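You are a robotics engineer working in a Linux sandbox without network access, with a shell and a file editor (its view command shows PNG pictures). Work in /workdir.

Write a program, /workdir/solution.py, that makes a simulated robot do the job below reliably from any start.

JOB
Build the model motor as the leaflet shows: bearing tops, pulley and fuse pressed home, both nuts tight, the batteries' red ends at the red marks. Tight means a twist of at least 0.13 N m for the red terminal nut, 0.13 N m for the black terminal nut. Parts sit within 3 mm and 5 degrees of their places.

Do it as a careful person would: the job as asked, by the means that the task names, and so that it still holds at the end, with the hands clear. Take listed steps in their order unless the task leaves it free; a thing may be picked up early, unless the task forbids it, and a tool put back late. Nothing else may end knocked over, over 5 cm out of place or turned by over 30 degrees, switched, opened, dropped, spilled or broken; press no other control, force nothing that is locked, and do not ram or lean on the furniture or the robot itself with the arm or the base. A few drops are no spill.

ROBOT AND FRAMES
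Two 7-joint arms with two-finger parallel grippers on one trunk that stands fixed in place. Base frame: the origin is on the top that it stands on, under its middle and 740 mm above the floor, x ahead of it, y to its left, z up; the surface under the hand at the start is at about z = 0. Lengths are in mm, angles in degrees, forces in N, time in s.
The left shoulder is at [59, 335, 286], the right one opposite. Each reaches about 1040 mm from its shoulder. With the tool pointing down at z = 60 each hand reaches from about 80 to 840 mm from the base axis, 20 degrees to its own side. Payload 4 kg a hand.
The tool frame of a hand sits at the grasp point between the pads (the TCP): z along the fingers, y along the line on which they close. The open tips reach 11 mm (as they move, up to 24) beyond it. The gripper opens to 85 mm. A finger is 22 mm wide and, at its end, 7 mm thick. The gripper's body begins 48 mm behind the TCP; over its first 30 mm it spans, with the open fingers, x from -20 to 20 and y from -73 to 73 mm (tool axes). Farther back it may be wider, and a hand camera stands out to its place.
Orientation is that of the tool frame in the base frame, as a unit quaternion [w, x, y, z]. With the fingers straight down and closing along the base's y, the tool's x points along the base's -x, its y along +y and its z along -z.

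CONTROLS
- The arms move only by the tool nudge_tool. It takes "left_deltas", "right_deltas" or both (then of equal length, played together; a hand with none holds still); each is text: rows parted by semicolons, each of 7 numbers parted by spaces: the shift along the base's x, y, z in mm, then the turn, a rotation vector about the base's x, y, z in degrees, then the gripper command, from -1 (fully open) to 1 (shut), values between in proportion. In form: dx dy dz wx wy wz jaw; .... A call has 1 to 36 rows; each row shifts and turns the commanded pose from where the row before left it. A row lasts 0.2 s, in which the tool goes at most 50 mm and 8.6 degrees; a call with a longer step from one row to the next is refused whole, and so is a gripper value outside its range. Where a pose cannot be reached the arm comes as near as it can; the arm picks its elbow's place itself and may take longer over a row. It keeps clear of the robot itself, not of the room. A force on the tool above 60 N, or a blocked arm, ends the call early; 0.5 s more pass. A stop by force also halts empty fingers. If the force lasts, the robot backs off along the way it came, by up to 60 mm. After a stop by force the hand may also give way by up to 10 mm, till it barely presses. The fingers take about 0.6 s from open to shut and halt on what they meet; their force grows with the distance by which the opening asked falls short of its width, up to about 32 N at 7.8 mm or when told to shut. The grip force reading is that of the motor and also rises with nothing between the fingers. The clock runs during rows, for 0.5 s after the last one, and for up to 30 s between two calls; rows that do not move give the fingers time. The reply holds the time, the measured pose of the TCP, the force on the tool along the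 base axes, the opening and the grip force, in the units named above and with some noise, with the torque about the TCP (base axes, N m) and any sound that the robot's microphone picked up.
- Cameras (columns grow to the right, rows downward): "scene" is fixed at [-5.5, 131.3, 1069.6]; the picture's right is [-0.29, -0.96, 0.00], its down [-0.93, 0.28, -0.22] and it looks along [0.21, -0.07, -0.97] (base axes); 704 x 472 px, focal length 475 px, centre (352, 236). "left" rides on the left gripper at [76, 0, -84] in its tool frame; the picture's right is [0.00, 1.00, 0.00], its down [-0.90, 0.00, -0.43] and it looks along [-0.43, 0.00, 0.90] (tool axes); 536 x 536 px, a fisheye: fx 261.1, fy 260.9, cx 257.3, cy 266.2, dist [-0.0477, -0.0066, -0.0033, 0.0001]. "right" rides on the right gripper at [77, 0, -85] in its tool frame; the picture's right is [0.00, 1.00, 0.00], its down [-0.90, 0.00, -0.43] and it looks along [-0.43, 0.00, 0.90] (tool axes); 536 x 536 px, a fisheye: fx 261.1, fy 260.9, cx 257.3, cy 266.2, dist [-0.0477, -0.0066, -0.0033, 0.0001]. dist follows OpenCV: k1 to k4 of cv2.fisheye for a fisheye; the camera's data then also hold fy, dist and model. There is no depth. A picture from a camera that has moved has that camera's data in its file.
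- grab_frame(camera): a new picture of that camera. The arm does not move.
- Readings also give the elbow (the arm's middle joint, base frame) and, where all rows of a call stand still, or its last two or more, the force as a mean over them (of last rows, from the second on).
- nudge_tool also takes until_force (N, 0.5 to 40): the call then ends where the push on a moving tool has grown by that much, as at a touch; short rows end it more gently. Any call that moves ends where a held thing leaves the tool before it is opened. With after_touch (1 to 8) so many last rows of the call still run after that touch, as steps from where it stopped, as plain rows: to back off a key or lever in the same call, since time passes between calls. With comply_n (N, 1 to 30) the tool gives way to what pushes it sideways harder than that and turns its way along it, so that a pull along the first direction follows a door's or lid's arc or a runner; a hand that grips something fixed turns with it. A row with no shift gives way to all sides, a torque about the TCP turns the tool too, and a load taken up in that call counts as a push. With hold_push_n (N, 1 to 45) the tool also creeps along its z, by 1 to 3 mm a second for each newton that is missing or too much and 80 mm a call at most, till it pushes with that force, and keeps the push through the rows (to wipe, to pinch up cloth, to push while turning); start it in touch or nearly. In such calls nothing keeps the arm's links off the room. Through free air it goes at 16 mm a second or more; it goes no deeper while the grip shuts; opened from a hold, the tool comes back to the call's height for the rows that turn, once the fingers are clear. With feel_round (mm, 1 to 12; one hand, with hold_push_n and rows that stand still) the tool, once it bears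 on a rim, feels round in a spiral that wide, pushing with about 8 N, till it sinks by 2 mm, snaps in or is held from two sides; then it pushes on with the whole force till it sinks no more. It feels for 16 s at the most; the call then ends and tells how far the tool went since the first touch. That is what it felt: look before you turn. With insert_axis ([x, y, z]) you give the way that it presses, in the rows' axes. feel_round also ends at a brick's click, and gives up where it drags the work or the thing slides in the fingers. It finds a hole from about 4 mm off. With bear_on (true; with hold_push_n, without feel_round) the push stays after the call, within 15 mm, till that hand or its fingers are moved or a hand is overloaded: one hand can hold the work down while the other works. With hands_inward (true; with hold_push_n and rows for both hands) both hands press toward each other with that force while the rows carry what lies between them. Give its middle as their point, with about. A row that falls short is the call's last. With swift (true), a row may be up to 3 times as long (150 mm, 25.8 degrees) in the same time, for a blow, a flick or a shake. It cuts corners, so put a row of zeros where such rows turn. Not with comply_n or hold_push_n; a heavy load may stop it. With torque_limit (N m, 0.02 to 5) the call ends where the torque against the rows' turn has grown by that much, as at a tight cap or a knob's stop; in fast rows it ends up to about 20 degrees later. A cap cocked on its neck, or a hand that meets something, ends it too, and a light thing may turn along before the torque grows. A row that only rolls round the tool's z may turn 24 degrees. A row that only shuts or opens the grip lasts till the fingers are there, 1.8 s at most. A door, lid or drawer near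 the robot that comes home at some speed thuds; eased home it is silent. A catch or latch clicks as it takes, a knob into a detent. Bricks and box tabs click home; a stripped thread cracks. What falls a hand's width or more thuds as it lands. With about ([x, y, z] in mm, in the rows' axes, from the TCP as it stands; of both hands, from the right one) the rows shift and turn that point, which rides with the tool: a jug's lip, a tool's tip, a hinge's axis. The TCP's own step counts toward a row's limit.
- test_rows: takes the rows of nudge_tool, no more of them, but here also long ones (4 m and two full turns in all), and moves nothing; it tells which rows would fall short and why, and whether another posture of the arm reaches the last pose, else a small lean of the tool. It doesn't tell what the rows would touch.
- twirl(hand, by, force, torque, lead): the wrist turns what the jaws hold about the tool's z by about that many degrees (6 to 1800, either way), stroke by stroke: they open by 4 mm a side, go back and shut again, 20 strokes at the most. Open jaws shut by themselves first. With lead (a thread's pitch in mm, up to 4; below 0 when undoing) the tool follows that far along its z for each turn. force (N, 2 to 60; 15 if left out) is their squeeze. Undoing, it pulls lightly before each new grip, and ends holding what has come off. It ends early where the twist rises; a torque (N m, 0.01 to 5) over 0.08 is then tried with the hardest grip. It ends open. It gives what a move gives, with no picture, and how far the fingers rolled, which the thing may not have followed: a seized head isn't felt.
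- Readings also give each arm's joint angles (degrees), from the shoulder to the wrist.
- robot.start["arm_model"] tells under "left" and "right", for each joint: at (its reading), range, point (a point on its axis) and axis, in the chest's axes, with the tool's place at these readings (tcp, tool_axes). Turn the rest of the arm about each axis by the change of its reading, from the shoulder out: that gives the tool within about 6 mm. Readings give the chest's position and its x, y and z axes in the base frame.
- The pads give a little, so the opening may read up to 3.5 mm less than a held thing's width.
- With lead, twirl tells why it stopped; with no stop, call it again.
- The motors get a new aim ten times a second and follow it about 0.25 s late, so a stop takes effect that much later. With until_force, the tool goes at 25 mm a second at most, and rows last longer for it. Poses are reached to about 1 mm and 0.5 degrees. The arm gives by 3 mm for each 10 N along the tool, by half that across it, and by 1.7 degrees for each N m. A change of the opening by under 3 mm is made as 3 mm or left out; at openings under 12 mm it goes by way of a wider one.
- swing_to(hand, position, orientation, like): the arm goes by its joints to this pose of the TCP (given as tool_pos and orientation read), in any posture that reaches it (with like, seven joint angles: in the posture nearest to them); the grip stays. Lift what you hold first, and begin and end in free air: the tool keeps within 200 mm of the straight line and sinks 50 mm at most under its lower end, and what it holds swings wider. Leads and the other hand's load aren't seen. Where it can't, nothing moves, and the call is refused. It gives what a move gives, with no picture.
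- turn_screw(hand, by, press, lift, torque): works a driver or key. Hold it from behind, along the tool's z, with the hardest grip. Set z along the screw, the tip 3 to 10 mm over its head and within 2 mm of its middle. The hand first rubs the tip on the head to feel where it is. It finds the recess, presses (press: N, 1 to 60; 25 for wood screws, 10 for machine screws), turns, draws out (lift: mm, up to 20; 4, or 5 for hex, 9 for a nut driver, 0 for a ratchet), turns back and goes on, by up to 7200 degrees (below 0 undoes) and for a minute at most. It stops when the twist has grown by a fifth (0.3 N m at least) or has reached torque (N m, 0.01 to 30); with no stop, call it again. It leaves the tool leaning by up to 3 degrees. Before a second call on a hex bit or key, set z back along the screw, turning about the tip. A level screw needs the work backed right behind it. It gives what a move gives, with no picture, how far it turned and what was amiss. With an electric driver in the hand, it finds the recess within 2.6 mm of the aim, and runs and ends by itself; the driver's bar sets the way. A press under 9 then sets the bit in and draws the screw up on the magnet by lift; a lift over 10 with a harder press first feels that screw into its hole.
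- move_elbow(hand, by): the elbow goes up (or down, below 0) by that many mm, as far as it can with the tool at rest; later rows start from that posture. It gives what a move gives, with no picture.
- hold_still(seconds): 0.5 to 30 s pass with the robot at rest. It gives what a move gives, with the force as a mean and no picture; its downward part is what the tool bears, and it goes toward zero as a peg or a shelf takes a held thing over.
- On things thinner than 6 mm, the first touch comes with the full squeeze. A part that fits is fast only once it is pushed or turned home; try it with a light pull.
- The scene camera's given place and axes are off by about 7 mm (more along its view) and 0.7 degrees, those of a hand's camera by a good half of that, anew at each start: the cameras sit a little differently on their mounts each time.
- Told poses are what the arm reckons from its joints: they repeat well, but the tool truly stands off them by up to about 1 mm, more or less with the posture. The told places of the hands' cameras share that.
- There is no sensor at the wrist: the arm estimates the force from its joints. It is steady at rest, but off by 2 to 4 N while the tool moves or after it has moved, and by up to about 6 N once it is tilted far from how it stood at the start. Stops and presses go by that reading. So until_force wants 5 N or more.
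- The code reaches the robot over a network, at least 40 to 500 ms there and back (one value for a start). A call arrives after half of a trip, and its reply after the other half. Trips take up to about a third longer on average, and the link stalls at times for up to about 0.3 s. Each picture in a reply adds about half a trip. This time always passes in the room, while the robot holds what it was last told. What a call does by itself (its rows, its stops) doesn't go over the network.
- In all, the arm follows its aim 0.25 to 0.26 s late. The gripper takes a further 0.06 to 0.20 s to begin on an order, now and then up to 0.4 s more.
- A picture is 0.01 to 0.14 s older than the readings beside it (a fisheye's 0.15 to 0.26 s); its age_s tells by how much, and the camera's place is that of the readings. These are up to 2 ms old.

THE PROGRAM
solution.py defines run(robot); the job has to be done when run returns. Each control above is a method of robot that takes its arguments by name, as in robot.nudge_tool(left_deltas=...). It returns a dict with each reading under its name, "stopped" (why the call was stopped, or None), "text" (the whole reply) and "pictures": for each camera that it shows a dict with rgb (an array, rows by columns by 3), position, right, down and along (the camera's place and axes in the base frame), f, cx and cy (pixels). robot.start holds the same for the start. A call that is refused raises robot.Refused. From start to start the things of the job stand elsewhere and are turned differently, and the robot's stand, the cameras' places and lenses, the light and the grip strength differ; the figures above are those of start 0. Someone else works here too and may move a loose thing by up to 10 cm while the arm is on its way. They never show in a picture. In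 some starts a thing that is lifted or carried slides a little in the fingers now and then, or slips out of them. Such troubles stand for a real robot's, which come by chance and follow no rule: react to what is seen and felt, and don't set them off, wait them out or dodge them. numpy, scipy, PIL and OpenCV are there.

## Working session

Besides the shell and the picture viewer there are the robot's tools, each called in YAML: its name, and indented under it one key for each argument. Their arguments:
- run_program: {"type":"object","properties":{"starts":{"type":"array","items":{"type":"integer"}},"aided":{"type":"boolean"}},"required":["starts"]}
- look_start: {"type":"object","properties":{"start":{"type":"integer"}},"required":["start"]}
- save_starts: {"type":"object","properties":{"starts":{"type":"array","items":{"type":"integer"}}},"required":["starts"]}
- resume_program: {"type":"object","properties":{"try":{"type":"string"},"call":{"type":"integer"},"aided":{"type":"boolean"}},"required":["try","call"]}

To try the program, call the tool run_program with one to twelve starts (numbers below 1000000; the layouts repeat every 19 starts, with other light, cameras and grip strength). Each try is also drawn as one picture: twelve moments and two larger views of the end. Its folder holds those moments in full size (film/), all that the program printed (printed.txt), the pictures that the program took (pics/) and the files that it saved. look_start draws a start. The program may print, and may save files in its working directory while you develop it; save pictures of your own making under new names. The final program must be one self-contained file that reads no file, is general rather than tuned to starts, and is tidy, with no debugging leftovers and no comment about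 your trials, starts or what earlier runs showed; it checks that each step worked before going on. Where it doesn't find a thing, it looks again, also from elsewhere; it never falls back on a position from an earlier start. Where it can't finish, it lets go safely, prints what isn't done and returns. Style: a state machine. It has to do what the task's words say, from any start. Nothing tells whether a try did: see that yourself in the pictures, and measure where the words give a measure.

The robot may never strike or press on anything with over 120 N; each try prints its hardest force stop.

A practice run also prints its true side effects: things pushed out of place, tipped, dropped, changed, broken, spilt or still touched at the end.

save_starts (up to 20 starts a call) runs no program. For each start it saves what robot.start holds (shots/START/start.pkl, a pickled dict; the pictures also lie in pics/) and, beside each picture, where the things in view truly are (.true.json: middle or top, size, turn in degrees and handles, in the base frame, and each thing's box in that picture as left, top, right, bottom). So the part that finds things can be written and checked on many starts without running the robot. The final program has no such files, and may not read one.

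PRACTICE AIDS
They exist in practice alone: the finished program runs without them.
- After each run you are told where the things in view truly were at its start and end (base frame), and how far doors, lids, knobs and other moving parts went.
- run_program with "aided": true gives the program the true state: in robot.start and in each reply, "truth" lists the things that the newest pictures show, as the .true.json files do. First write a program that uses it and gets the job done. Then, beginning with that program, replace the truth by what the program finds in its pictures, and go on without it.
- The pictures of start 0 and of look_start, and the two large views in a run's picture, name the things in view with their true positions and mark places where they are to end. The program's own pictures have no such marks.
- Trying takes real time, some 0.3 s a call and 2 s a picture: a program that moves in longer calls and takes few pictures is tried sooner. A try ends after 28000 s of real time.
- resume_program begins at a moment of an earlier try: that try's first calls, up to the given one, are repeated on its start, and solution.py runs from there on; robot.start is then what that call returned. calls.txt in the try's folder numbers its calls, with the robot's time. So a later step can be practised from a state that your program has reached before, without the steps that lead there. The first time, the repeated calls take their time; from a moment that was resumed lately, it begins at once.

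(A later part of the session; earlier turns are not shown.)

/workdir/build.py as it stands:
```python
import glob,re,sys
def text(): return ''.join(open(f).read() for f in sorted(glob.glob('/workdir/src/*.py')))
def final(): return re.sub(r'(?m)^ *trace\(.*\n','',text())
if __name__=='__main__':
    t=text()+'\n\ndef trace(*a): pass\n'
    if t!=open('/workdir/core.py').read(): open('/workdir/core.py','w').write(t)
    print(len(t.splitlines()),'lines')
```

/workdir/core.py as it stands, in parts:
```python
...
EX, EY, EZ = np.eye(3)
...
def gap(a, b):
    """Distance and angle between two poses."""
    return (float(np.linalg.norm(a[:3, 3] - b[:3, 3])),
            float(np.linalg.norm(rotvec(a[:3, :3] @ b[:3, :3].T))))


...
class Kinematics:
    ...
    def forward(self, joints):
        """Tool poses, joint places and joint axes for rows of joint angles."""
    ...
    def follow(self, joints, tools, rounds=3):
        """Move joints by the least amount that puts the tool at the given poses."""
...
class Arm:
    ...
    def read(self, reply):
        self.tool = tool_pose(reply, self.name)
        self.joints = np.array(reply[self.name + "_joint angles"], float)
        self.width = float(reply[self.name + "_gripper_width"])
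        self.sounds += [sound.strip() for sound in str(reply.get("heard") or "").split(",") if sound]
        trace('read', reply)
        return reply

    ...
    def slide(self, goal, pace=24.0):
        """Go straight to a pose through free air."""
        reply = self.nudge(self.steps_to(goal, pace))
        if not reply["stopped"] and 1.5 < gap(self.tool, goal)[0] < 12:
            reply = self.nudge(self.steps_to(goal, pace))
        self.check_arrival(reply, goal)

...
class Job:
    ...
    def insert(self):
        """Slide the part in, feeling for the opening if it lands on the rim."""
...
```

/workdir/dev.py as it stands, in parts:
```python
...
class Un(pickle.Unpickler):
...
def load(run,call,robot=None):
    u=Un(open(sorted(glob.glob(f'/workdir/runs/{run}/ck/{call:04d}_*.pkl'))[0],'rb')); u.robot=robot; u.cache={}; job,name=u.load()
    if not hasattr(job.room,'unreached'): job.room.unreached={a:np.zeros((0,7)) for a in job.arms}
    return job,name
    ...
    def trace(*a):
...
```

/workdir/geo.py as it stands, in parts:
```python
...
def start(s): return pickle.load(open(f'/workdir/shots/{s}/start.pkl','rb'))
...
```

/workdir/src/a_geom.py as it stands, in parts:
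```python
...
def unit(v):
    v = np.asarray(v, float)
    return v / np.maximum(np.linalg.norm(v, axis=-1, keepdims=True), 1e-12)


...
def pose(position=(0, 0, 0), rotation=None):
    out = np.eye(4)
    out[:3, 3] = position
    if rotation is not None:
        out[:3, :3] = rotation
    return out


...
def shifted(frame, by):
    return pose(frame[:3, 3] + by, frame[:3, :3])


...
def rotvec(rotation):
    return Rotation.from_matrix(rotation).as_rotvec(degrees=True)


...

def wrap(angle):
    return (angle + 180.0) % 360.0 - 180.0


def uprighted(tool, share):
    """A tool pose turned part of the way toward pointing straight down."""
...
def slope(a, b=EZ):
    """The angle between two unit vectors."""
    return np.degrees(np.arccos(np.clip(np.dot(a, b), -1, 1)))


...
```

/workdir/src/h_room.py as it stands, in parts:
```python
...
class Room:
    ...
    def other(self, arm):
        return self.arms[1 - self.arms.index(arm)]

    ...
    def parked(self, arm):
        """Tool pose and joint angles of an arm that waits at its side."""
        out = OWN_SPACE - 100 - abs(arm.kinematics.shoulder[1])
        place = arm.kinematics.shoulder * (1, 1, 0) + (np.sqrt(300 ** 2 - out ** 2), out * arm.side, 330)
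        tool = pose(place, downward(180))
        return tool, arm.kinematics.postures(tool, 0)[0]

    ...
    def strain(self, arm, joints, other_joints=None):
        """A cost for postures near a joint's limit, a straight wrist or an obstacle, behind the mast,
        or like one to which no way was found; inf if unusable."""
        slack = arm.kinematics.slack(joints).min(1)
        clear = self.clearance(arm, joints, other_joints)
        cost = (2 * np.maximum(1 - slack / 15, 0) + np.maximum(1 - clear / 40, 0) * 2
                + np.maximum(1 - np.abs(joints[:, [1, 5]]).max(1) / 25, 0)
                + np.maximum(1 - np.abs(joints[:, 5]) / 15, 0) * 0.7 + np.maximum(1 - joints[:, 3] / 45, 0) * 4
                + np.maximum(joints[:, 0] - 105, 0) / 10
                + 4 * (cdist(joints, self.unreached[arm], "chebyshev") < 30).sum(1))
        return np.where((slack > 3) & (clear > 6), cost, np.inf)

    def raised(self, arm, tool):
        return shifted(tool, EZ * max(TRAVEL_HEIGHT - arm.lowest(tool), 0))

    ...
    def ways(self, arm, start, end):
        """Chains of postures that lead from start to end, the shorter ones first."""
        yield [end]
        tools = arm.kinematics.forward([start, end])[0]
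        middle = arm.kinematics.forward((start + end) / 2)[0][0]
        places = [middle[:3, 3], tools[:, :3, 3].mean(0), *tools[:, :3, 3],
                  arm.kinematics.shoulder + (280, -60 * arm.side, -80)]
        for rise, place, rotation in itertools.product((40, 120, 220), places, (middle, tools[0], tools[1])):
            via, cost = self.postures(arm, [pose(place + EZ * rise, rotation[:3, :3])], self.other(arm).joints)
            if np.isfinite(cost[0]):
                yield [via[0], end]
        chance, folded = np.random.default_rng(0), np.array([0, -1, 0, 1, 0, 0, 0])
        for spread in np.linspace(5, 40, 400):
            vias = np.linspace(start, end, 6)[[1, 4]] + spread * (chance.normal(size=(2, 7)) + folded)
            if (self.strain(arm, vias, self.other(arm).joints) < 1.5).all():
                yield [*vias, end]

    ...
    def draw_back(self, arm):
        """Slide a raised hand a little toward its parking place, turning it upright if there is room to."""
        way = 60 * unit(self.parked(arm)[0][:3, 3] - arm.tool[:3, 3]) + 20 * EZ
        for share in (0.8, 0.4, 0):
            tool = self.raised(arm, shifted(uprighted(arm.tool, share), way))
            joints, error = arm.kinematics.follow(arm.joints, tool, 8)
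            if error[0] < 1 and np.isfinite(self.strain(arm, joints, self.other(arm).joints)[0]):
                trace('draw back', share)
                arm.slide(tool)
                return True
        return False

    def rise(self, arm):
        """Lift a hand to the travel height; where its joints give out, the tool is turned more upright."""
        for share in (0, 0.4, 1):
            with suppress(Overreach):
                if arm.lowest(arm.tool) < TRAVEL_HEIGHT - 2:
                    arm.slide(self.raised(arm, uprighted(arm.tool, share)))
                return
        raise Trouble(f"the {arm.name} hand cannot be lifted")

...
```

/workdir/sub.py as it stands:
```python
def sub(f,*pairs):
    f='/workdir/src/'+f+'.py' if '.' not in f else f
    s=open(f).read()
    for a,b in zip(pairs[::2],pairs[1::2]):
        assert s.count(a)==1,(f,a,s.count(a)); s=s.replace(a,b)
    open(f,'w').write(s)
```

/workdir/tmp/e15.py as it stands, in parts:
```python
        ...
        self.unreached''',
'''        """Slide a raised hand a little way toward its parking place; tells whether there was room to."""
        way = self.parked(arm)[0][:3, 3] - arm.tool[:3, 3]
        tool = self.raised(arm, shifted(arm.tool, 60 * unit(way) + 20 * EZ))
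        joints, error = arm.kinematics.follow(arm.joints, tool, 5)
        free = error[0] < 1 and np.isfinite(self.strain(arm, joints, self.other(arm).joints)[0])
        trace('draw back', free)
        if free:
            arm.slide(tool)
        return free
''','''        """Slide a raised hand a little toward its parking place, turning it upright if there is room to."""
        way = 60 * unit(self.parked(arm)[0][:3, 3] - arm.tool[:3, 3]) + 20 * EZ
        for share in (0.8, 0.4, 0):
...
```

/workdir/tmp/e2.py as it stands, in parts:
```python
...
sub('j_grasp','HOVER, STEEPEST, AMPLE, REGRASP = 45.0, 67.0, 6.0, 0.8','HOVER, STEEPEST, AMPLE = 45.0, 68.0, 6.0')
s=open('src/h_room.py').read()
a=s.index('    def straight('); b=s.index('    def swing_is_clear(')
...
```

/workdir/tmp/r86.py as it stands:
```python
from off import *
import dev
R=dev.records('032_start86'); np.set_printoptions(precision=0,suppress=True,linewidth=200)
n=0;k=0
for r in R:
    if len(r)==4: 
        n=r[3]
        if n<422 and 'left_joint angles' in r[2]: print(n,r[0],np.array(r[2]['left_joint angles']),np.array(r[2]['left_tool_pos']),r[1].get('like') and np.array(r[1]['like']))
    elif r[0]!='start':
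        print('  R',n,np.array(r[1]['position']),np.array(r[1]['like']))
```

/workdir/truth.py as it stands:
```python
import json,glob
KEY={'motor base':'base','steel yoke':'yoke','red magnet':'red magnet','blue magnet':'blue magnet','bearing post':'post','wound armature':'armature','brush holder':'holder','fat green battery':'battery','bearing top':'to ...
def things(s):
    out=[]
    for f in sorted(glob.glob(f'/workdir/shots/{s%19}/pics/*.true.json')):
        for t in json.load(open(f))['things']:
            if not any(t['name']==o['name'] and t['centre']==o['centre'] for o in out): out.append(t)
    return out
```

resume_program:
  try: "030_start86"
  call: 409
  aided: true

```text
start 86: the program ran to its end; ended at 893 s after 82 calls; force stops 0; side effects: none; picture: runs/033_start86/film.png
truly, at the start (base frame, mm): motor base middle [333.0, 44.0, 34.0], turned -99.0 degrees; steel yoke middle [435.0, 218.0, 28.0], turned 96.0 degrees; red magnet middle [338.0, 250.0, 20.0], turned 71.0 degrees; blue magnet middle [314.0, 293.0, 20.0], turned 153.0 degrees; bearing post middle [486.0, 342.0, 31.0], turned -3.0 degrees; bearing post middle [315.0, -105.0, 26.0], turned -103.0 degrees; wound armature middle [443.0, -232.0, 29.0], turned -96.0 degrees; brush holder middle [283.0, -160.0, 29.0], turned -90.0 degrees; brush holder middle [283.0, -215.0, 29.0], turned -90.0 degrees; fat green battery middle [157.0, 209.0, 13.0], turned 38.0 degrees; fat green battery middle [275.0, 238.0, 18.0], turned -90.0 degrees; bearing top middle [361.0, 305.0, 11.0], turned -96.0 degrees; bearing top middle [347.0, -212.0, 11.0], turned -90.0 degrees; orange pulley middle [383.0, -317.0, 12.0], turned -68.0 degrees; red terminal nut middle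 [328.0, -265.0, 12.0], turned -170.0 degrees; black terminal nut middle [230.0, -304.0, 12.0], turned -134.0 degrees
truly, at the end (base frame, mm): motor base middle [333.0, 44.0, 34.0], turned -99.0 degrees; steel yoke middle [363.0, 64.0, 37.0], turned -99.0 degrees; red magnet middle [391.0, 60.0, 58.0], turned -99.0 degrees; blue magnet middle [335.0, 68.0, 58.0], turned 81.0 degrees; bearing post middle [349.0, -21.0, 41.0], turned -99.0 degrees; bearing post middle [368.0, 101.0, 41.0], turned -99.0 degrees; wound armature middle [357.0, 32.0, 58.0], turned 171.0 degrees; brush holder middle [284.0, -160.0, 29.0], turned -90.0 degrees; brush holder middle [284.0, -215.0, 29.0], turned -90.0 degrees; fat green battery middle [157.0, 209.0, 13.0], turned 38.0 degrees; fat green battery middle [275.0, 238.0, 18.0], turned -90.0 degrees; bearing top middle [368.0, 101.0, 68.0], turned -98.0 degrees; bearing top middle [349.0, -21.0, 68.0], turned -99.0 degrees; orange pulley middle [345.0, -39.0, 58.0], turned -9.0 degrees; red terminal nut middle [328.0, -265.0, 12.0], turned -170.0 degrees; black terminal nut middle [230.0, -304.0, 12.0], turned -134.0 degrees
pulley: there is no free way for the left arm
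```

```bash
cd /workdir && ./lg 033_start86 400 425 'first|stop |steady|base ' | cut -c1-160 | uniq -c; sed -i 's/032_start86/033_start86/' tmp/r86.py; ./py tmp/r86.py | head -40
```

```text
      1 409 == carry pulley
      5 410 REFUSED swing_to it found no way there; nothing moved
      1 410 draw back 0.4
      4 411 REFUSED swing_to it found no way there; nothing moved
      1 412 REFUSED swing_to it found no way there; nothing moved
      1 412 TROUBLE there is no free way for the left arm
      1 412 == recover pulley
      1 412 == set_down pulley
      4 412 REFUSED swing_to it found no way there; nothing moved
      1 416 hold 0.47 0.20 0.21 0.16 0.12 0.15 0.12 0.0
      1 416 T inhand [ 0.3 -0.9 -0. ] tilt 0 0
      1 418 set 0.21
      1 420 == choose pulley
      1 420 == sight pulley
410 nudge_tool [ 34.  52. -43.  93. -79. -16. -71.] [ 381. -309.  141.] None
  R 410 [340. 270. 246.] [-10.  25.   0. 101. -21.  89. -50.]
  R 410 [340. 270. 246.] [-35.   8.   0. 131. -47.  67. -42.]
  R 410 [341. -80. 259.] [ 33.  32.   0.  85. -40.  77. -86.]
  R 410 [340. 270. 326.] [-10.  19.   0.  93. -21. 102. -55.]
  R 410 [340. 270. 326.] [-35.  -0.   0. 122. -43.  80. -55.]
411 nudge_tool [  28.   53.  -60.   82. -122.  -46.  -24.] [ 377. -251.  175.] None
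  R 411 [341. -80. 259.] [  48.   13.   -0.  107.  -20.   37. -140.]
  R 411 [ 359. -165.  378.] [ 31.  27.   0.  89. -67.  72. -71.]
  R 411 [ 377. -251.  396.] [ 38.  34.  -0.  73. -66.  69. -83.]
  R 411 [341. -80. 359.] [ 22.  22.   0. 101. -66.  76. -61.]
412 swing_to [ 27.  56. -50.  84. -93.  -7. -52.] [ 412. -361.  217.] [ 27.  56. -51.  84. -93.  -7. -52.]
  R 412 [438. -75. 181.] [  38.   49.  -10.   58.   -1.   86. -126.]
  R 412 [ 301. -140.  219.] [ 39.  40.   0.  83. -45.  76.  -7.]
  R 412 [189.  81. 181.] [ 21.  23.   0. 127. -42.  65.  23.]
  R 412 [340. 270. 246.] [ -9.  30.   0.  97. -20.  95.  28.]
  R 412 [ 301. -140.  299.] [ 39.  35.   0.  76. -44.  84. -15.]
413 swing_to [  44.   12.   -2.  126. -105.   31.  -59.] [ 302. -140.  298.] [  46.   12.    0.  126. -105.   31.  -60.]
414 swing_to [73. 42. -2. 97. 12. 85.  9.] [189.  80. 140.] [74. 42. -0. 97. 11. 85. 10.]
415 hold_still [73. 42. -2. 97. 12. 85.  9.] [189.  81. 140.] None
417 nudge_tool [73. 53. -2. 98. 12. 74.  6.] [189.  81.  48.] None
418 nudge_tool [73. 56. -2. 98. 13. 72.  6.] [190.  80.  26.] None
419 nudge_tool [73. 56. -2. 98. 13. 72.  6.] [190.  80.  26.] None
420 nudge_tool [73. 54. -2. 94. 12. 76.  6.] [190.  63.  44.] None
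421 nudge_tool [72. 44. -4. 93. 12. 87.  8.] [190.  62. 140.] None
```

```bash
cd /workdir && cat > tmp/ref4.py <<'EOF'
from off import *
import pickle
np.set_printoptions(precision=0,suppress=True,linewidth=220)
rows,K=pickle.load(open('tmp/sw.pkl','rb')); F=[]; Q=[]
for run,h,ref,q0,q1,qe,qo,w in rows:
    if w>70: continue
    path=np.linspace(q0,q1,41); T,P,_=K[h].forward(path); p=T[:,:3,3]
    g=T[:,2,:3]; gd=slope(g,g[0])+slope(g,g[-1])-slope(g[0],g[-1])
    gm=np.minimum(slope(g,g[0]),slope(g,g[-1])).max()
    R0=T[0,:3,:3]; rv=rotvec(T[-1,:3,:3]@R0.T); dev_=max(gap(t,pose(rotation=Rotation.from_rotvec(s*rv,degrees=True).as_matrix()@R0))[1] for t,s in zip(T[::4],np.linspace(0,1,11)))
    par=np.linalg.norm(p-np.linspace(p[0],p[-1],41),axis=1).max()
    wr=P[:,5]; 
    F.append((ref,gd.max(),gm,dev_,par,np.abs(q1-q0)[4:].max(),np.abs(q1-q0)[5],q0[5]*q1[5]<0,w)); Q.append((run,h,q0,q1,qe))
F=np.array(F,float); names='ref gdetour gmin geod par dwrist dq6 flip w'.split()
for i,n in enumerate(names): print(f'{n:9s} ok',np.percentile(F[F[:,0]==0,i],[0,50,90,99,100]),' refused',np.percentile(F[F[:,0]==1,i],[0,10,50,90,100]))
for f,q in zip(F,Q):
    if f[7] and not f[0]: print(q[0][2:],q[1][0],q[2],q[3],q[4][4:],f[1:])
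EOF
./py tmp/ref4.py
```

```text
ref       ok [0. 0. 0. 0. 0.]  refused [1. 1. 1. 1. 1.]
gdetour   ok [ 0.  0.  9. 33. 72.]  refused [ 3.  7. 21. 31. 54.]
gmin      ok [ 0.  3. 26. 53. 66.]  refused [ 4. 10. 17. 28. 60.]
geod      ok [  0.   1. 179. 180. 180.]  refused [  4.  11.  15.  25. 180.]
par       ok [  0.  12.  66. 152. 176.]  refused [ 13.  58. 119. 163. 170.]
dwrist    ok [  0.  64. 195. 293. 319.]  refused [ 56.  83.  96. 127. 297.]
dq6       ok [  0.   8.  32.  74. 116.]  refused [  1.  47.  92. 116. 127.]
flip      ok [0. 0. 0. 1. 1.]  refused [0. 1. 1. 1. 1.]
w         ok [ 0. 60. 60. 60. 61.]  refused [13. 19. 32. 32. 32.]
3_start39 l [ 30.  -0. -30. 123.  38.  46. -49.] [ 53.  45.  -2. 113.  26. -39. -10.] [ 26. -38.  -8.] [ 8. 22. 11. 43. 85. 85.  1. 60.]
3_start39 l [ 52.  45.  -4. 113.  25. -38.  -8.] [ 58.  -2.   0. 125.  35.  43. -46.] [ 35.  43. -46.] [ 3. 18.  8. 41. 81. 81.  1. 46.]
3_start40 l [ 62.  37.  -2.  92.   9.  26. -15.] [ 54.  35.  -6. 121.  30. -25. -18.] [ 30. -25. -19.] [ 0. 12.  3. 30. 52. 52.  1. 60.]
3_start40 l [ 64.  38.   2. 119.  20. -31. -11.] [ 47.  14.   0. 118.   4.  39. -12.] [  4.  39. -12.] [ 0. 21.  5. 56. 70. 70.  1. 32.]
3_start42 l [ 66.  72. -37.  19.  38.  82. 161.] [ 68.  46.  -0.  95.  16. -21. -11.] [ 13. -21.  -8.] [ 33.  50.  21.  89. 173. 103.   1.  60.]
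3_start42 l [ 66.  46.  -2. 111.   8. -37.  -2.] [ 64.  -5.   0. 126.  33.  41. -49.] [ 32.  42. -48.] [ 5. 18. 10. 47. 78. 78.  1. 60.]
3_start42 l [ 56.  -3. -10. 125.  35.  45. -51.] [ 67.  46.  -1. 111.  10. -37.  -4.] [ 10. -37.  -3.] [ 8. 20. 12. 50. 82. 82.  1. 60.]
3_start42 l [ 66.  48.  -3. 103.   8. -31.  -1.] [72. 44. -0. 73.  5. 32. 56.] [ 8. 32. 54.] [ 2. 26.  4. 24. 63. 63.  1. 33.]
3_start46 r [-22.  -1.   6. 104.   0.  78.  28.] [ 63.  31.   5. 125. -25. -21.  11.] [-26. -21.  11.] [  0.  22.   6. 153.  99.  99.   1.  60.]
3_start46 r [ 62.  31.   4. 124. -26. -21.  12.] [-28.  -1.   0. 103.  -0.  78.  28.] [ 0. 78. 28.] [  0.  22.   5. 153.  99.  99.   1.  60.]
3_start47 r [ 14.   2. -25. 117.   7.  38. -13.] [ 64.  45.   8.  91. -29.  -1.  21.] [-23.  -0.  15.] [ 8. 15.  9. 37. 39. 39.  1. 60.]
3_start47 r [ 63.  45.   7.  92. -26.  -1.  19.] [ 38.   1.   0. 118.   4.  38. -11.] [  4.  37. -10.] [ 2. 11.  5. 37. 39. 39.  1. 33.]
3_start48 l [59. 48.  2. 67. 14. 40. -3.] [ 47.  42. -14. 101.  52.  -9. -35.] [ 49.  -9. -32.] [ 2. 14.  7. 51. 49. 49.  1. 60.]
3_start48 l [ 55.  44.  -5. 100.  35. -19. -21.] [68. 38. -0. 80. 21. 52.  5.] [23. 52.  4.] [ 1. 25.  5. 38. 71. 71.  1. 32.]
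5_start57 l [ 66.  36.   0.  88.  16.  30. -16.] [ 51.  40.  -5. 113.  32. -27. -14.] [ 30. -26. -12.] [ 0. 13.  3. 30. 57. 57.  1. 60.]
5_start57 l [ 50.  43.  -8. 106.  30. -22. -12.] [ 46.  23.  -0. 103.   5.  45.  -8.] [ 6. 45. -8.] [ 0. 22.  6. 59. 67. 67.  1. 32.]
5_start61 l [68. 54. -3. 62.  6. 22. 96.] [ 56.  47.  -2. 106.  47. -38. -21.] [ 45. -36. -18.] [  6.  40.  14.  63. 117.  60.   1.  60.]
5_start61 l [ 54.  50.  -8.  98.  48. -31. -22.] [ 65.  28.  -0. 102.  23.  28.  21.] [25. 28. 19.] [ 2. 27.  8. 39. 59. 59.  1. 32.]
5_start74 l [ 66.   5.  -9. 119.  43.  59. -62.] [ 54.  45.  -7. 100.  61. -24. -35.] [ 61. -24. -36.] [ 2. 19.  3. 53. 83. 83.  1. 60.]
5_start74 l [ 54.  48. -11.  93.  66. -18. -41.] [ 54.  13.   0. 120.  18.  35. -38.] [ 19.  35. -38.] [ 0. 18.  7. 78. 54. 54.  1. 32.]
6_start60 r [ 59.   6.   0. 120.  23.  25.  -1.] [ 18.  41.   1. 133.  79. -59.  -7.] [ 78. -57.  -7.] [ 5. 18. 14. 93. 84. 84.  1. 60.]
6_start60 r [ 25.  20.  -7. 132.  46. -32. -24.] [-17.   3.   0. 124. -28.  15. -20.] [-29.  14. -20.] [  0.  21.  15. 117.  74.  47.   1.  19.]
6_start62 r [ 51.  15.   0. 109.  23.  27. -12.] [ 19.  41.  -0. 130.  60. -56.  -8.] [ 60. -54.  -7.] [ 2. 17.  9. 73. 83. 83.  1. 60.]
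6_start62 r [ 20.  42.  -5. 126.  57. -50. -10.] [67. 15.  0. 84. 17. 67.  9.] [19. 67.  7.] [  6.  27.  16. 135. 116. 116.   1.  19.]
6_start70 l [  2. -16.   2. 140. -22.  32.  90.] [  7.  34.  -2. 137.  74. -48. -11.] [ 73. -46. -10.] [ 22.  21.  30. 169. 101.  80.   1.  60.]
6_start70 l [  8.  34.  -8. 133.  70. -43. -13.] [ 40.  11.  -0. 110.  -4.  36.  95.] [-3. 36. 94.] [ 13.  30.  24. 128. 107.  79.   1.  19.]
6_start71 l [ 55.  -2.  -6. 122.  30.  48. -44.] [ 61.  41.  -3. 110.  19. -24.  -9.] [ 18. -24.  -7.] [ 3. 17.  6. 31. 72. 72.  1. 60.]
6_start71 l [ 60.  44.  -6. 103.  16. -20.  -6.] [70. 43. -0. 74. 10. 37. 55.] [12. 37. 53.] [ 2. 26.  5. 23. 61. 57.  1. 32.]
6_start73 l [ 58.   4.  -6. 119.  39.  47. -54.] [ 59.  50.  -2.  96.  24. -28. -13.] [ 23. -27. -11.] [ 5. 20.  9. 40. 74. 74.  1. 60.]
6_start73 l [ 59.  53.  -5.  88.  23. -21. -12.] [ 81.  21.  -0. 114.  25.  23.  16.] [27. 23. 14.] [ 0. 25.  1. 37. 45. 45.  1. 32.]
0_start77 l [ 43.  -3. -10. 123.  26.  42. -40.] [ 63.  42.  -0. 111.  -1. -27.  -5.] [ -2. -27.  -4.] [ 5. 18.  9. 38. 69. 69.  1. 60.]
0_start77 l [ 68.  47.   3. 107.  -8. -34.   2.] [-30. -14. -58. 133.  21.  41. 107.] [ 24.  42. 103.] [ 19.  53.  19.  94. 105.  74.   1.  32.]
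0_start85 l [59. 45. -1. 75. -8. 35. -4.] [ 67.  39.   8. 108. -35. -15.  19.] [-34. -15.  17.] [ 1. 13.  5. 37. 51. 51.  1. 60.]
0_start85 l [ 65.  43.   6. 106. -31. -22.  16.] [54. 39. -0. 76. -5. 56. 32.] [-5. 56. 32.] [ 0. 21.  4. 58. 77. 77.  1. 32.]
0_start86 l [ 32.  51. -44.  97. -72. -16. -78.] [ 18.  20.  -0.  97. -44.  41. -22.] [-44.  41. -22.] [ 6. 30.  8. 62. 58. 58.  1. 42.]
0_start91 r [ 56.  -2.  -2. 124.  32.  39. -46.] [ 66.  47.  -0. 107.  -1. -34.   1.] [ -1. -34.   1.] [ 6. 18. 11. 50. 73. 73.  1. 60.]
0_start91 r [ 65.  50.  -1.  99.  -1. -29.   2.] [ 30. -16.   0. 140.  31.  34. 122.] [ 32.  35. 120.] [ 24.  57.  16.  83. 120.  63.   1.  19.]
2_start86 l [   3.   32.  -61.  116. -103.  -10.  -46.] [  43.    5.    0.  140. -105.   22.  -51.] [-106.   22.  -50.] [13.  6.  7. 38. 33. 33.  1. 32.]
```

```bash
cd /workdir && cat > tmp/e16.py <<'EOF'
import sys; sys.path.insert(0,'/workdir')
from sub import sub
s=open('src/h_room.py').read()
a=s.index('        """Slide a raised hand a little toward its parking'); b=s.index('    def rise(self')
s=s[:a]+'''        """Slide a raised hand a little way toward its parking place; tells whether there was room to."""
        way = self.parked(arm)[0][:3, 3] - arm.tool[:3, 3]
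        tool = self.raised(arm, shifted(arm.tool, 60 * unit(way) + 20 * EZ))
        joints, error = arm.kinematics.follow(arm.joints, tool, 5)
        free = error[0] < 1 and np.isfinite(self.strain(arm, joints, self.other(arm).joints)[0])
        trace('draw back', free)
        if free:
            arm.slide(tool)
        return free

'''+s[b:]
open('src/h_room.py','w').write(s)
sub('h_room','''        yield [end]
''','''        yield [end]
        if start[5] < 0:
            for lift in (10, 25):
                yield [start + (0, -lift, 0, 0, 0, 22 - start[5], 0), end]
''',
'''        """A cost for postures near a joint's limit, a straight wrist or an obstacle, behind the mast,
        or like one to which no way was found; inf if unusable."""''',
'''        """A cost for postures near a joint's limit or an obstacle, with a straight elbow or wrist, with
        the wrist bent back and aside, behind the mast, or like one to which no way was found; inf if unusable."""''',
'''                + np.maximum(joints[:, 0] - 105, 0) / 10
''','''                + (joints[:, 5] < 10) * np.maximum(np.abs(joints[:, 4]) - 50, 0) / 25
                + np.maximum(joints[:, 0] - 105, 0) / 10
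''')
sub('a_geom','''def wrap(angle):
    return (angle + 180.0) % 360.0 - 180.0


''','')
EOF
python tmp/e16.py; python build.py; grep -n 'wrap' dev.py off.py truth.py | head
```

```text
2574 lines
dev.py:4:    """robot wrapper that records every call"""
```

resume_program:
  try: "030_start86"
  call: 409
  aided: true

```text
start 86: the program ran to its end; ended at 894 s after 86 calls; force stops 0; side effects: none; picture: runs/034_start86/film.png
truly, at the start (base frame, mm): motor base middle [333.0, 44.0, 34.0], turned -99.0 degrees; steel yoke middle [435.0, 218.0, 28.0], turned 96.0 degrees; red magnet middle [338.0, 250.0, 20.0], turned 71.0 degrees; blue magnet middle [314.0, 293.0, 20.0], turned 153.0 degrees; bearing post middle [486.0, 342.0, 31.0], turned -3.0 degrees; bearing post middle [315.0, -105.0, 26.0], turned -103.0 degrees; wound armature middle [443.0, -232.0, 29.0], turned -96.0 degrees; brush holder middle [283.0, -160.0, 29.0], turned -90.0 degrees; brush holder middle [283.0, -215.0, 29.0], turned -90.0 degrees; fat green battery middle [157.0, 209.0, 13.0], turned 38.0 degrees; fat green battery middle [275.0, 238.0, 18.0], turned -90.0 degrees; bearing top middle [361.0, 305.0, 11.0], turned -96.0 degrees; bearing top middle [347.0, -212.0, 11.0], turned -90.0 degrees; orange pulley middle [383.0, -317.0, 12.0], turned -68.0 degrees; red terminal nut middle [328.0, -265.0, 12.0], turned -170.0 degrees; black terminal nut middle [230.0, -304.0, 12.0], turned -134.0 degrees
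truly, at the end (base frame, mm): motor base middle [333.0, 44.0, 34.0], turned -99.0 degrees; steel yoke middle [363.0, 64.0, 37.0], turned -99.0 degrees; red magnet middle [391.0, 60.0, 58.0], turned -99.0 degrees; blue magnet middle [335.0, 68.0, 58.0], turned 81.0 degrees; bearing post middle [349.0, -21.0, 41.0], turned -99.0 degrees; bearing post middle [368.0, 101.0, 41.0], turned -99.0 degrees; wound armature middle [357.0, 33.0, 58.0], turned -19.0 degrees; brush holder middle [284.0, -160.0, 29.0], turned -90.0 degrees; brush holder middle [284.0, -215.0, 29.0], turned -90.0 degrees; fat green battery middle [157.0, 209.0, 13.0], turned 38.0 degrees; fat green battery middle [275.0, 238.0, 18.0], turned -90.0 degrees; bearing top middle [368.0, 101.0, 68.0], turned -98.0 degrees; bearing top middle [349.0, -21.0, 68.0], turned -99.0 degrees; orange pulley middle [346.0, -39.0, 58.0], turned -9.0 degrees; red terminal nut middle [328.0, -265.0, 12.0], turned -170.0 degrees; black terminal nut middle [230.0, -304.0, 12.0], turned -134.0 degrees
pulley: there is no free way for the left arm
```

```bash
cd /workdir && sed -i 's/033_start86/034_start86/' tmp/r86.py; ./py tmp/r86.py | head -32
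```

```text
410 nudge_tool [ 34.  52. -43.  93. -79. -16. -70.] [ 381. -310.  140.] None
  R 410 [340. 270. 246.] [-10.  25.   0. 101. -21.  89. -50.]
  R 410 [340. 270. 246.] [-35.   8.   0. 131. -47.  67. -42.]
  R 410 [341. -80. 259.] [ 33.  32.   0.  85. -40.  77. -86.]
  R 410 [340. 270. 326.] [-10.  19.   0.  93. -21. 102. -55.]
  R 410 [340. 270. 326.] [-35.  -0.   0. 122. -43.  80. -55.]
411 nudge_tool [ 26.  45. -46. 103. -78. -14. -73.] [ 377. -251.  175.] None
  R 411 [340. 270. 246.] [-10.  25.   0. 101. -20.  89. -53.]
  R 411 [340. 270. 246.] [-35.   8.   0. 131. -47.  67. -42.]
  R 411 [ 359. -165.  277.] [  39.   40.   -0.   67.  -40.   82. -100.]
  R 411 [ 377. -250.  294.] [  44.   51.   -0.   42.  -40.   90. -113.]
  R 411 [341. -80. 259.] [ 33.  33.   0.  84. -39.  78. -89.]
412 nudge_tool [ 20.  36. -46. 110. -83.  -8. -69.] [ 373. -192.  208.] None
  R 412 [340. 270. 246.] [-10.  26.   0. 100. -20.  90. -54.]
  R 412 [340. 270. 246.] [-35.   8.   0. 131. -47.  67. -42.]
  R 412 [ 357. -136.  293.] [ 36.  38.   0.  70. -40.  85. -99.]
  R 412 [ 373. -192.  327.] [  40.   44.   -0.   52.  -41.   91. -109.]
  R 412 [341. -80. 259.] [ 32.  34.   0.  84. -40.  79. -89.]
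413 nudge_tool [   3.   33.  -61.  116. -103.  -10.  -47.] [ 369. -134.  238.] None
414 swing_to [   4.    7.  -60.  116. -102.   22.  -48.] [ 216. -209.  443.] [   3.    8.  -61.  116. -103.   22.  -47.]
415 swing_to [72. 42. -3. 97. 12. 85.  9.] [189.  81. 141.] [74. 42. -0. 97. 11. 85. 10.]
416 hold_still [72. 42. -3. 97. 12. 85.  9.] [189.  81. 141.] None
418 nudge_tool [73. 53. -1. 98. 12. 74.  7.] [190.  81.  47.] None
419 nudge_tool [73. 52. -2. 98. 12. 74.  7.] [189.  80.  48.] None
420 nudge_tool [73. 55. -1. 98. 12. 72.  6.] [189.  80.  26.] None
421 nudge_tool [73. 55. -1. 98. 12. 72.  6.] [189.  80.  26.] None
```

```bash
cd /workdir && cat solution.py && cat build.py && wc -l src/*.py && ls runs | tail -30 && df -h . | tail -1
```

```text
import sys; sys.path[:0]=['/workdir','/workdir/tmp']; import dev
def hook(job,st,r):
    if st.__name__=='sight' and 'holder' in job.step.name: raise StopIteration
def run(robot): dev.main(robot, resume=('030_start86',409), hook=hook)
import glob,re,sys
def text(): return ''.join(open(f).read() for f in sorted(glob.glob('/workdir/src/*.py')))
def final(): return re.sub(r'(?m)^ *trace\(.*\n','',text())
if __name__=='__main__':
    t=text()+'\n\ndef trace(*a): pass\n'
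    if t!=open('/workdir/core.py').read(): open('/workdir/core.py','w').write(t)
    print(len(t.splitlines()),'lines')
    96 src/a_geom.py
    97 src/b_kin.py
   225 src/c_shape.py
   278 src/d_view.py
   216 src/e_kit.py
   247 src/f_search.py
   187 src/g_arm.py
   203 src/h_room.py
   259 src/i_bench.py
   213 src/j_grasp.py
   550 src/k_job.py
  2571 total
025_start61
025_start65
025_start68
025_start69
025_start70
025_start71
025_start74
026_start60
026_start62
026_start65
026_start68
026_start69
026_start70
026_start71
026_start73
027_start71
028_start71
029_start71
030_start77
030_start78
030_start82
030_start83
030_start85
030_start86
030_start91
030_start94
031_start85
032_start86
033_start86
034_start86
/dev/vda        252G   27G   55G  33% /
```

```bash
cd /workdir && cat dev.py && cat src/a_geom.py src/b_kin.py
```

```text
import sys,pickle,time,json,os,glob,traceback,io,zlib
import numpy as np
class Rec:
    """robot wrapper that records every call"""
    def __init__(s,robot,n=0):
        s._r=robot; s.start=robot.start; s.Refused=robot.Refused; s.n=n; s.f=open('log.txt','w'); s.rec=open('rec.pkl','wb'); s.t0=time.time(); s.last=robot.start
        pickle.dump(('start',{},robot.start),s.rec)
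    def log(s,*a):
        with np.printoptions(suppress=True,precision=2,legacy='1.25'): print(f'[{s.n} {time.time()-s.t0:.0f}s]',*a,file=s.f,flush=True)
    def __getattr__(s,name):
        if name.startswith('_'): raise AttributeError(name)
        def f(**k):
            try: r=getattr(s._r,name)(**k)
            except s.Refused as e:
                s.log('REFUSED',name,e); pickle.dump((name,k,('refused',str(e))),s.rec); raise
            s.n+=1
            q=r
            if r.get('pictures'): q=dict(r,pictures={c:dict(p,rgb=None) for c,p in r['pictures'].items()})
            pickle.dump((name,k,q,s.n),s.rec); s.rec.flush(); s.last=r
            return r
        return f
def kinds():
    import core
    return {k.name:k for k in vars(core).values() if isinstance(k,core.Kind)}
class Pk(pickle.Pickler):
    def persistent_id(s,o):
        import core
        if isinstance(o,Rec): return ('robot',)
        if isinstance(o,core.Kind): return ('kind',o.name)
        if isinstance(o,core.Step): return ('step',o.name)
        if isinstance(o,core.View): return ('view',o.file,o.lens,o.blockers[0][1],o.width)
def view_from(file,lens,tool,width):
    import core,cv2
    p=json.load(open(file.replace('.png','.json'))); p['rgb']=cv2.imread(file)[:,:,::-1]
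    v=core.View(p,lens,[(core.hand_shape(width),tool,1.0)]); v.file=file; v.width=width; return v
class Un(pickle.Unpickler):
    def persistent_load(s,p):
        import core
        if p[0]=='robot': return s.robot
        if p[0]=='kind': return kinds()[p[1]]
        if p[0]=='step': return core.STEP[p[1]]
        if p[1] not in s.cache: s.cache[p[1]]=view_from(*p[1:])
        return s.cache[p[1]]
def load(run,call,robot=None):
    u=Un(open(sorted(glob.glob(f'/workdir/runs/{run}/ck/{call:04d}_*.pkl'))[0],'rb')); u.robot=robot; u.cache={}; job,name=u.load()
    if not hasattr(job.room,'unreached'): job.room.unreached={a:np.zeros((0,7)) for a in job.arms}
    return job,name
def nearest(r,kind,point):
    from truth import KEY
    name={'bearing post':'post','brush holder':'holder','bearing top':'top'}.get(kind.name,kind.name)
    ts=[t for t in r.last.get('truth',[]) if KEY.get(t['name'])==name]
    return min(ts,key=lambda t:np.linalg.norm(point-t['centre']),default=None)
def main(robot,resume=None,state=None,hook=None):
    import core
    r=Rec(robot,resume[1] if resume else 0); os.makedirs('ck',exist_ok=True); os.makedirs('v',exist_ok=True); count=[0]
    look=core.Arm.look
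    def look2(arm):
        import cv2
        v=look(arm); v.width=round(arm.width); v.file=os.path.abspath(f'v/{r.n:04d}.png'); p=r.last['pictures'][arm.name]
        cv2.imwrite(v.file,np.ascontiguousarray(p['rgb'][:,:,::-1])); json.dump({k:np.asarray(x).tolist() for k,x in p.items() if k!='rgb'},open(v.file.replace('.png','.json'),'w')); return v
    core.Arm.look=look2
    def trace(*a):
        if a[0]=='state':
            job,st=a[1:]; count[0]+=1
            Pk(open(f'ck/{r.n:04d}_{count[0]:03d}.pkl','wb')).dump((job,st.__name__)); r.log('==',st.__name__,job.step and job.step.name)
            if hook: hook(job,st,r)
        elif a[0]=='read':
            if a[1].get('heard'): r.log('HEARD',a[1]['heard'])
        elif a[0]=='part':
            t=nearest(r,a[1].kind,a[1].middle)
            if t: r.log('  T part err',np.round(a[1].middle-t['centre'],1),'tilt',t['tilt'],round(core.slope(a[1].frame[:3,2])))
        elif a[0]=='inhand':
            job=a[1]; arm=job.plan.arm; k=job.part.kind; m=core.apply(job.held,k.shape.middle); t=nearest(r,k,core.apply(arm.tool,m))
            if t: r.log('  T inhand',np.round(core.apply(core.inverse(arm.tool),t['centre'])-m,1),'tilt',t['tilt'],round(core.slope((arm.tool@job.held)[:3,2])))
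        elif a[0]=='aim': pass
        else: r.log(*a)
    core.trace=trace
    try:
        if resume:
            job,name=load(*resume,r)
            for arm in job.arms: arm.read(robot.start) if arm.name+'_tool_pos' in robot.start else None
            st=state(job,r) if state else getattr(job,name)
        else: job=core.Job(r); st=job.survey
        job.run(st)
    except StopIteration: r.log('stopped by hook')
    except Exception: r.log(traceback.format_exc()); print('EXCEPTION')
def records(run):
    f=open(glob.glob(f'/workdir/runs/{run}*/rec.pkl')[0],'rb'); out=[]
    while True:
        try: out.append(pickle.load(f))
        except (EOFError,pickle.UnpicklingError): return out
import itertools
from collections import Counter, namedtuple
from contextlib import suppress
from functools import cached_property, lru_cache

import cv2
import numpy as np
from scipy.optimize import least_squares
from scipy.spatial.distance import cdist
from scipy.spatial.transform import Rotation

# ---------------------------------------------------------------------------
# Geometry: poses are 4 x 4 matrices, lengths are in mm and angles in degrees
# ---------------------------------------------------------------------------

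EX, EY, EZ = np.eye(3)


def unit(v):
    v = np.asarray(v, float)
    return v / np.maximum(np.linalg.norm(v, axis=-1, keepdims=True), 1e-12)


def turn(axis, angle):
    return Rotation.from_rotvec(unit(axis) * np.radians(angle)).as_matrix()


def pose(position=(0, 0, 0), rotation=None):
    out = np.eye(4)
    out[:3, 3] = position
    if rotation is not None:
        out[:3, :3] = rotation
    return out


def inverse(frame):
    rotation = frame[:3, :3].T
    return pose(-rotation @ frame[:3, 3], rotation)


def apply(frame, points):
    return np.asarray(points, float) @ frame[:3, :3].T + frame[:3, 3]


def shifted(frame, by):
    return pose(frame[:3, 3] + by, frame[:3, :3])


def backed(tool, distance):
    return shifted(tool, -distance * tool[:3, 2])


def twist(vector):
    """The pose given by a shift (mm) and a rotation vector (radians)."""
    return pose(vector[:3], Rotation.from_rotvec(vector[3:]).as_matrix())


def rotvec(rotation):
    return Rotation.from_matrix(rotation).as_rotvec(degrees=True)


def gap(a, b):
    """Distance and angle between two poses."""
    return (float(np.linalg.norm(a[:3, 3] - b[:3, 3])),
            float(np.linalg.norm(rotvec(a[:3, :3] @ b[:3, :3].T))))


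def axes(y, z):
    """The rotation whose z axis is z and whose y axis is nearest to y."""
    z = unit(z)
    x = unit(np.cross(y, z))
    return np.column_stack([x, np.cross(z, x), z])


def downward(yaw, lean=0.0):
    """Tool orientation: fingers down, turned by yaw, leaning away from the camera side."""
    return turn(EZ, yaw) @ turn(EY, -lean) @ np.diag([-1.0, 1.0, -1.0])


def heading(vector):
    return float(np.degrees(np.arctan2(vector[1], vector[0])))


def uprighted(tool, share):
    """A tool pose turned part of the way toward pointing straight down."""
    whole = rotvec(axes(tool[:3, 1], -EZ) @ tool[:3, :3].T)
    return pose(tool[:3, 3], Rotation.from_rotvec(share * whole, degrees=True).as_matrix() @ tool[:3, :3])


def slope(a, b=EZ):
    """The angle between two unit vectors."""
    return np.degrees(np.arccos(np.clip(np.dot(a, b), -1, 1)))


def corners(low, high):
    return np.array(list(itertools.product(*zip(low, high))), float)


# ---------------------------------------------------------------------------
# Arm kinematics
# ---------------------------------------------------------------------------

def spin(axis, angles):
    """Rotation matrices about one axis, for an array of angles in radians."""
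    k = np.cross(np.eye(3), axis)
    return (np.eye(3) + np.sin(angles)[:, None, None] * k
            + (1 - np.cos(angles))[:, None, None] * (k @ k))


class Kinematics:
    """Forward and inverse kinematics of one arm, built from the robot's own arm model."""

    def __init__(self, model, chest):
        self.at = np.array(model["at"], float)
        self.limits = np.array(model["range"], float)
        self.points = apply(chest, model["point"])
        self.axes = unit(model["axis"]) @ chest[:3, :3].T
        tool = Rotation.from_matrix(np.array(model["tool_axes"]).T).as_matrix()
        self.tool = chest @ pose(model["tcp"], tool)
        tool, points, directions = (a[0] for a in self.forward(np.zeros((1, 7))))
        self.signs = np.sign(directions[:, 1] + directions[:, 2])
        self.shoulder = np.array([*points[0, :2], points[1, 2]])
        self.upper = points[3, 2] - points[1, 2]
        self.fore = points[5, 2] - points[3, 2]
        self.hand = tool[2, 3] - points[5, 2]
        self.flange = tool[:3, :3]

    def forward(self, joints):
        """Tool poses, joint places and joint axes for rows of joint angles."""
        angles = np.radians(np.atleast_2d(joints) - self.at)
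        frame = np.tile(np.eye(4), (len(angles), 1, 1))
        step = frame.copy()
        points, directions = [], []
        for i, (point, axis) in enumerate(zip(self.points, self.axes)):
            points.append(frame[:, :3, :3] @ point + frame[:, :3, 3])
            directions.append(frame[:, :3, :3] @ axis)
            step[:, :3, :3] = spin(axis, angles[:, i])
            step[:, :3, 3] = point - step[:, :3, :3] @ point
            frame = frame @ step
        return frame @ self.tool, np.stack(points, 1), np.stack(directions, 1)

    def postures(self, tools, swivels):
        """Joint angles for tool poses, the elbow swung out of the vertical plane by swivels.

        A pose that is out of reach gives NaN."""
        tools = np.asarray(tools).reshape(-1, 4, 4)
        swivels = np.radians(np.broadcast_to(swivels, len(tools)))[:, None]
        reach = tools[:, :3, 3] - self.hand * tools[:, :3, 2] - self.shoulder
        length = np.linalg.norm(reach, axis=1, keepdims=True)
        line = reach / length
        along = (self.upper ** 2 - self.fore ** 2 + length ** 2) / (2 * length)
        height = np.sqrt(np.maximum(self.upper ** 2 - along ** 2, 1.0))
        side = unit(np.cross(line, EZ))
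        up = np.cross(side, line)
        elbow = along * line + height * (np.cos(swivels) * up + np.sin(swivels) * side)
        ahead = np.where((elbow[:, :2] * line[:, :2]).sum(1) < 0, -1.0, 1.0)
        q1 = np.arctan2(ahead * elbow[:, 1], ahead * elbow[:, 0])
        q2 = np.arctan2(ahead * np.hypot(elbow[:, 0], elbow[:, 1]), elbow[:, 2])
        frame = spin(EZ, q1) @ spin(EY, q2)
        fore = np.einsum("nji,nj->ni", frame, reach - elbow)
        q3 = np.arctan2(fore[:, 1], fore[:, 0])
        q4 = np.arctan2(np.hypot(fore[:, 0], fore[:, 1]), fore[:, 2])
        frame = frame @ spin(EZ, q3) @ spin(EY, q4)
        wrist = frame.transpose(0, 2, 1) @ tools[:, :3, :3] @ self.flange.T
        flip = np.where(wrist[:, 0, 2] < -0.5 * np.abs(wrist[:, 1, 2]), -1.0, 1.0)
        q5 = np.arctan2(flip * wrist[:, 1, 2], flip * wrist[:, 0, 2])
        q6 = flip * np.arccos(np.clip(wrist[:, 2, 2], -1, 1))
        q7 = np.arctan2(flip * wrist[:, 2, 1], -flip * wrist[:, 2, 0])
        joints = np.degrees(np.stack([q1, q2, q3, q4, q5, q6, q7], 1)) * self.signs
        joints, error = self.follow(joints, tools)
        joints[error > 0.5] = np.nan
        return joints

    def follow(self, joints, tools, rounds=3):
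        """Move joints by the least amount that puts the tool at the given poses."""
        joints = np.array(joints, float).reshape(-1, 7)
        tools = np.asarray(tools).reshape(-1, 4, 4)
        for i in range(rounds + 1):
            now, points, directions = self.forward(joints)
            rotation = Rotation.from_matrix(tools[:, :3, :3] @ now[:, :3, :3].transpose(0, 2, 1))
            error = np.hstack([tools[:, :3, 3] - now[:, :3, 3], 300 * rotation.as_rotvec()])
            if i == rounds:
                break
            lever = now[:, None, :3, 3] - points
            jacobian = np.concatenate([np.cross(directions, lever), 300 * directions], 2)
            normal = jacobian.transpose(0, 2, 1) @ jacobian + 25 * np.eye(6)
            step = (jacobian @ np.linalg.solve(normal, error[..., None]))[..., 0]
            joints += np.clip(np.degrees(step), -20, 20)
        return joints, np.linalg.norm(error, axis=1)

    def slack(self, joints):
        """How far each joint is from the nearer end of its range."""
        return np.minimum(joints - self.limits[:, 0], self.limits[:, 1] - joints)
```

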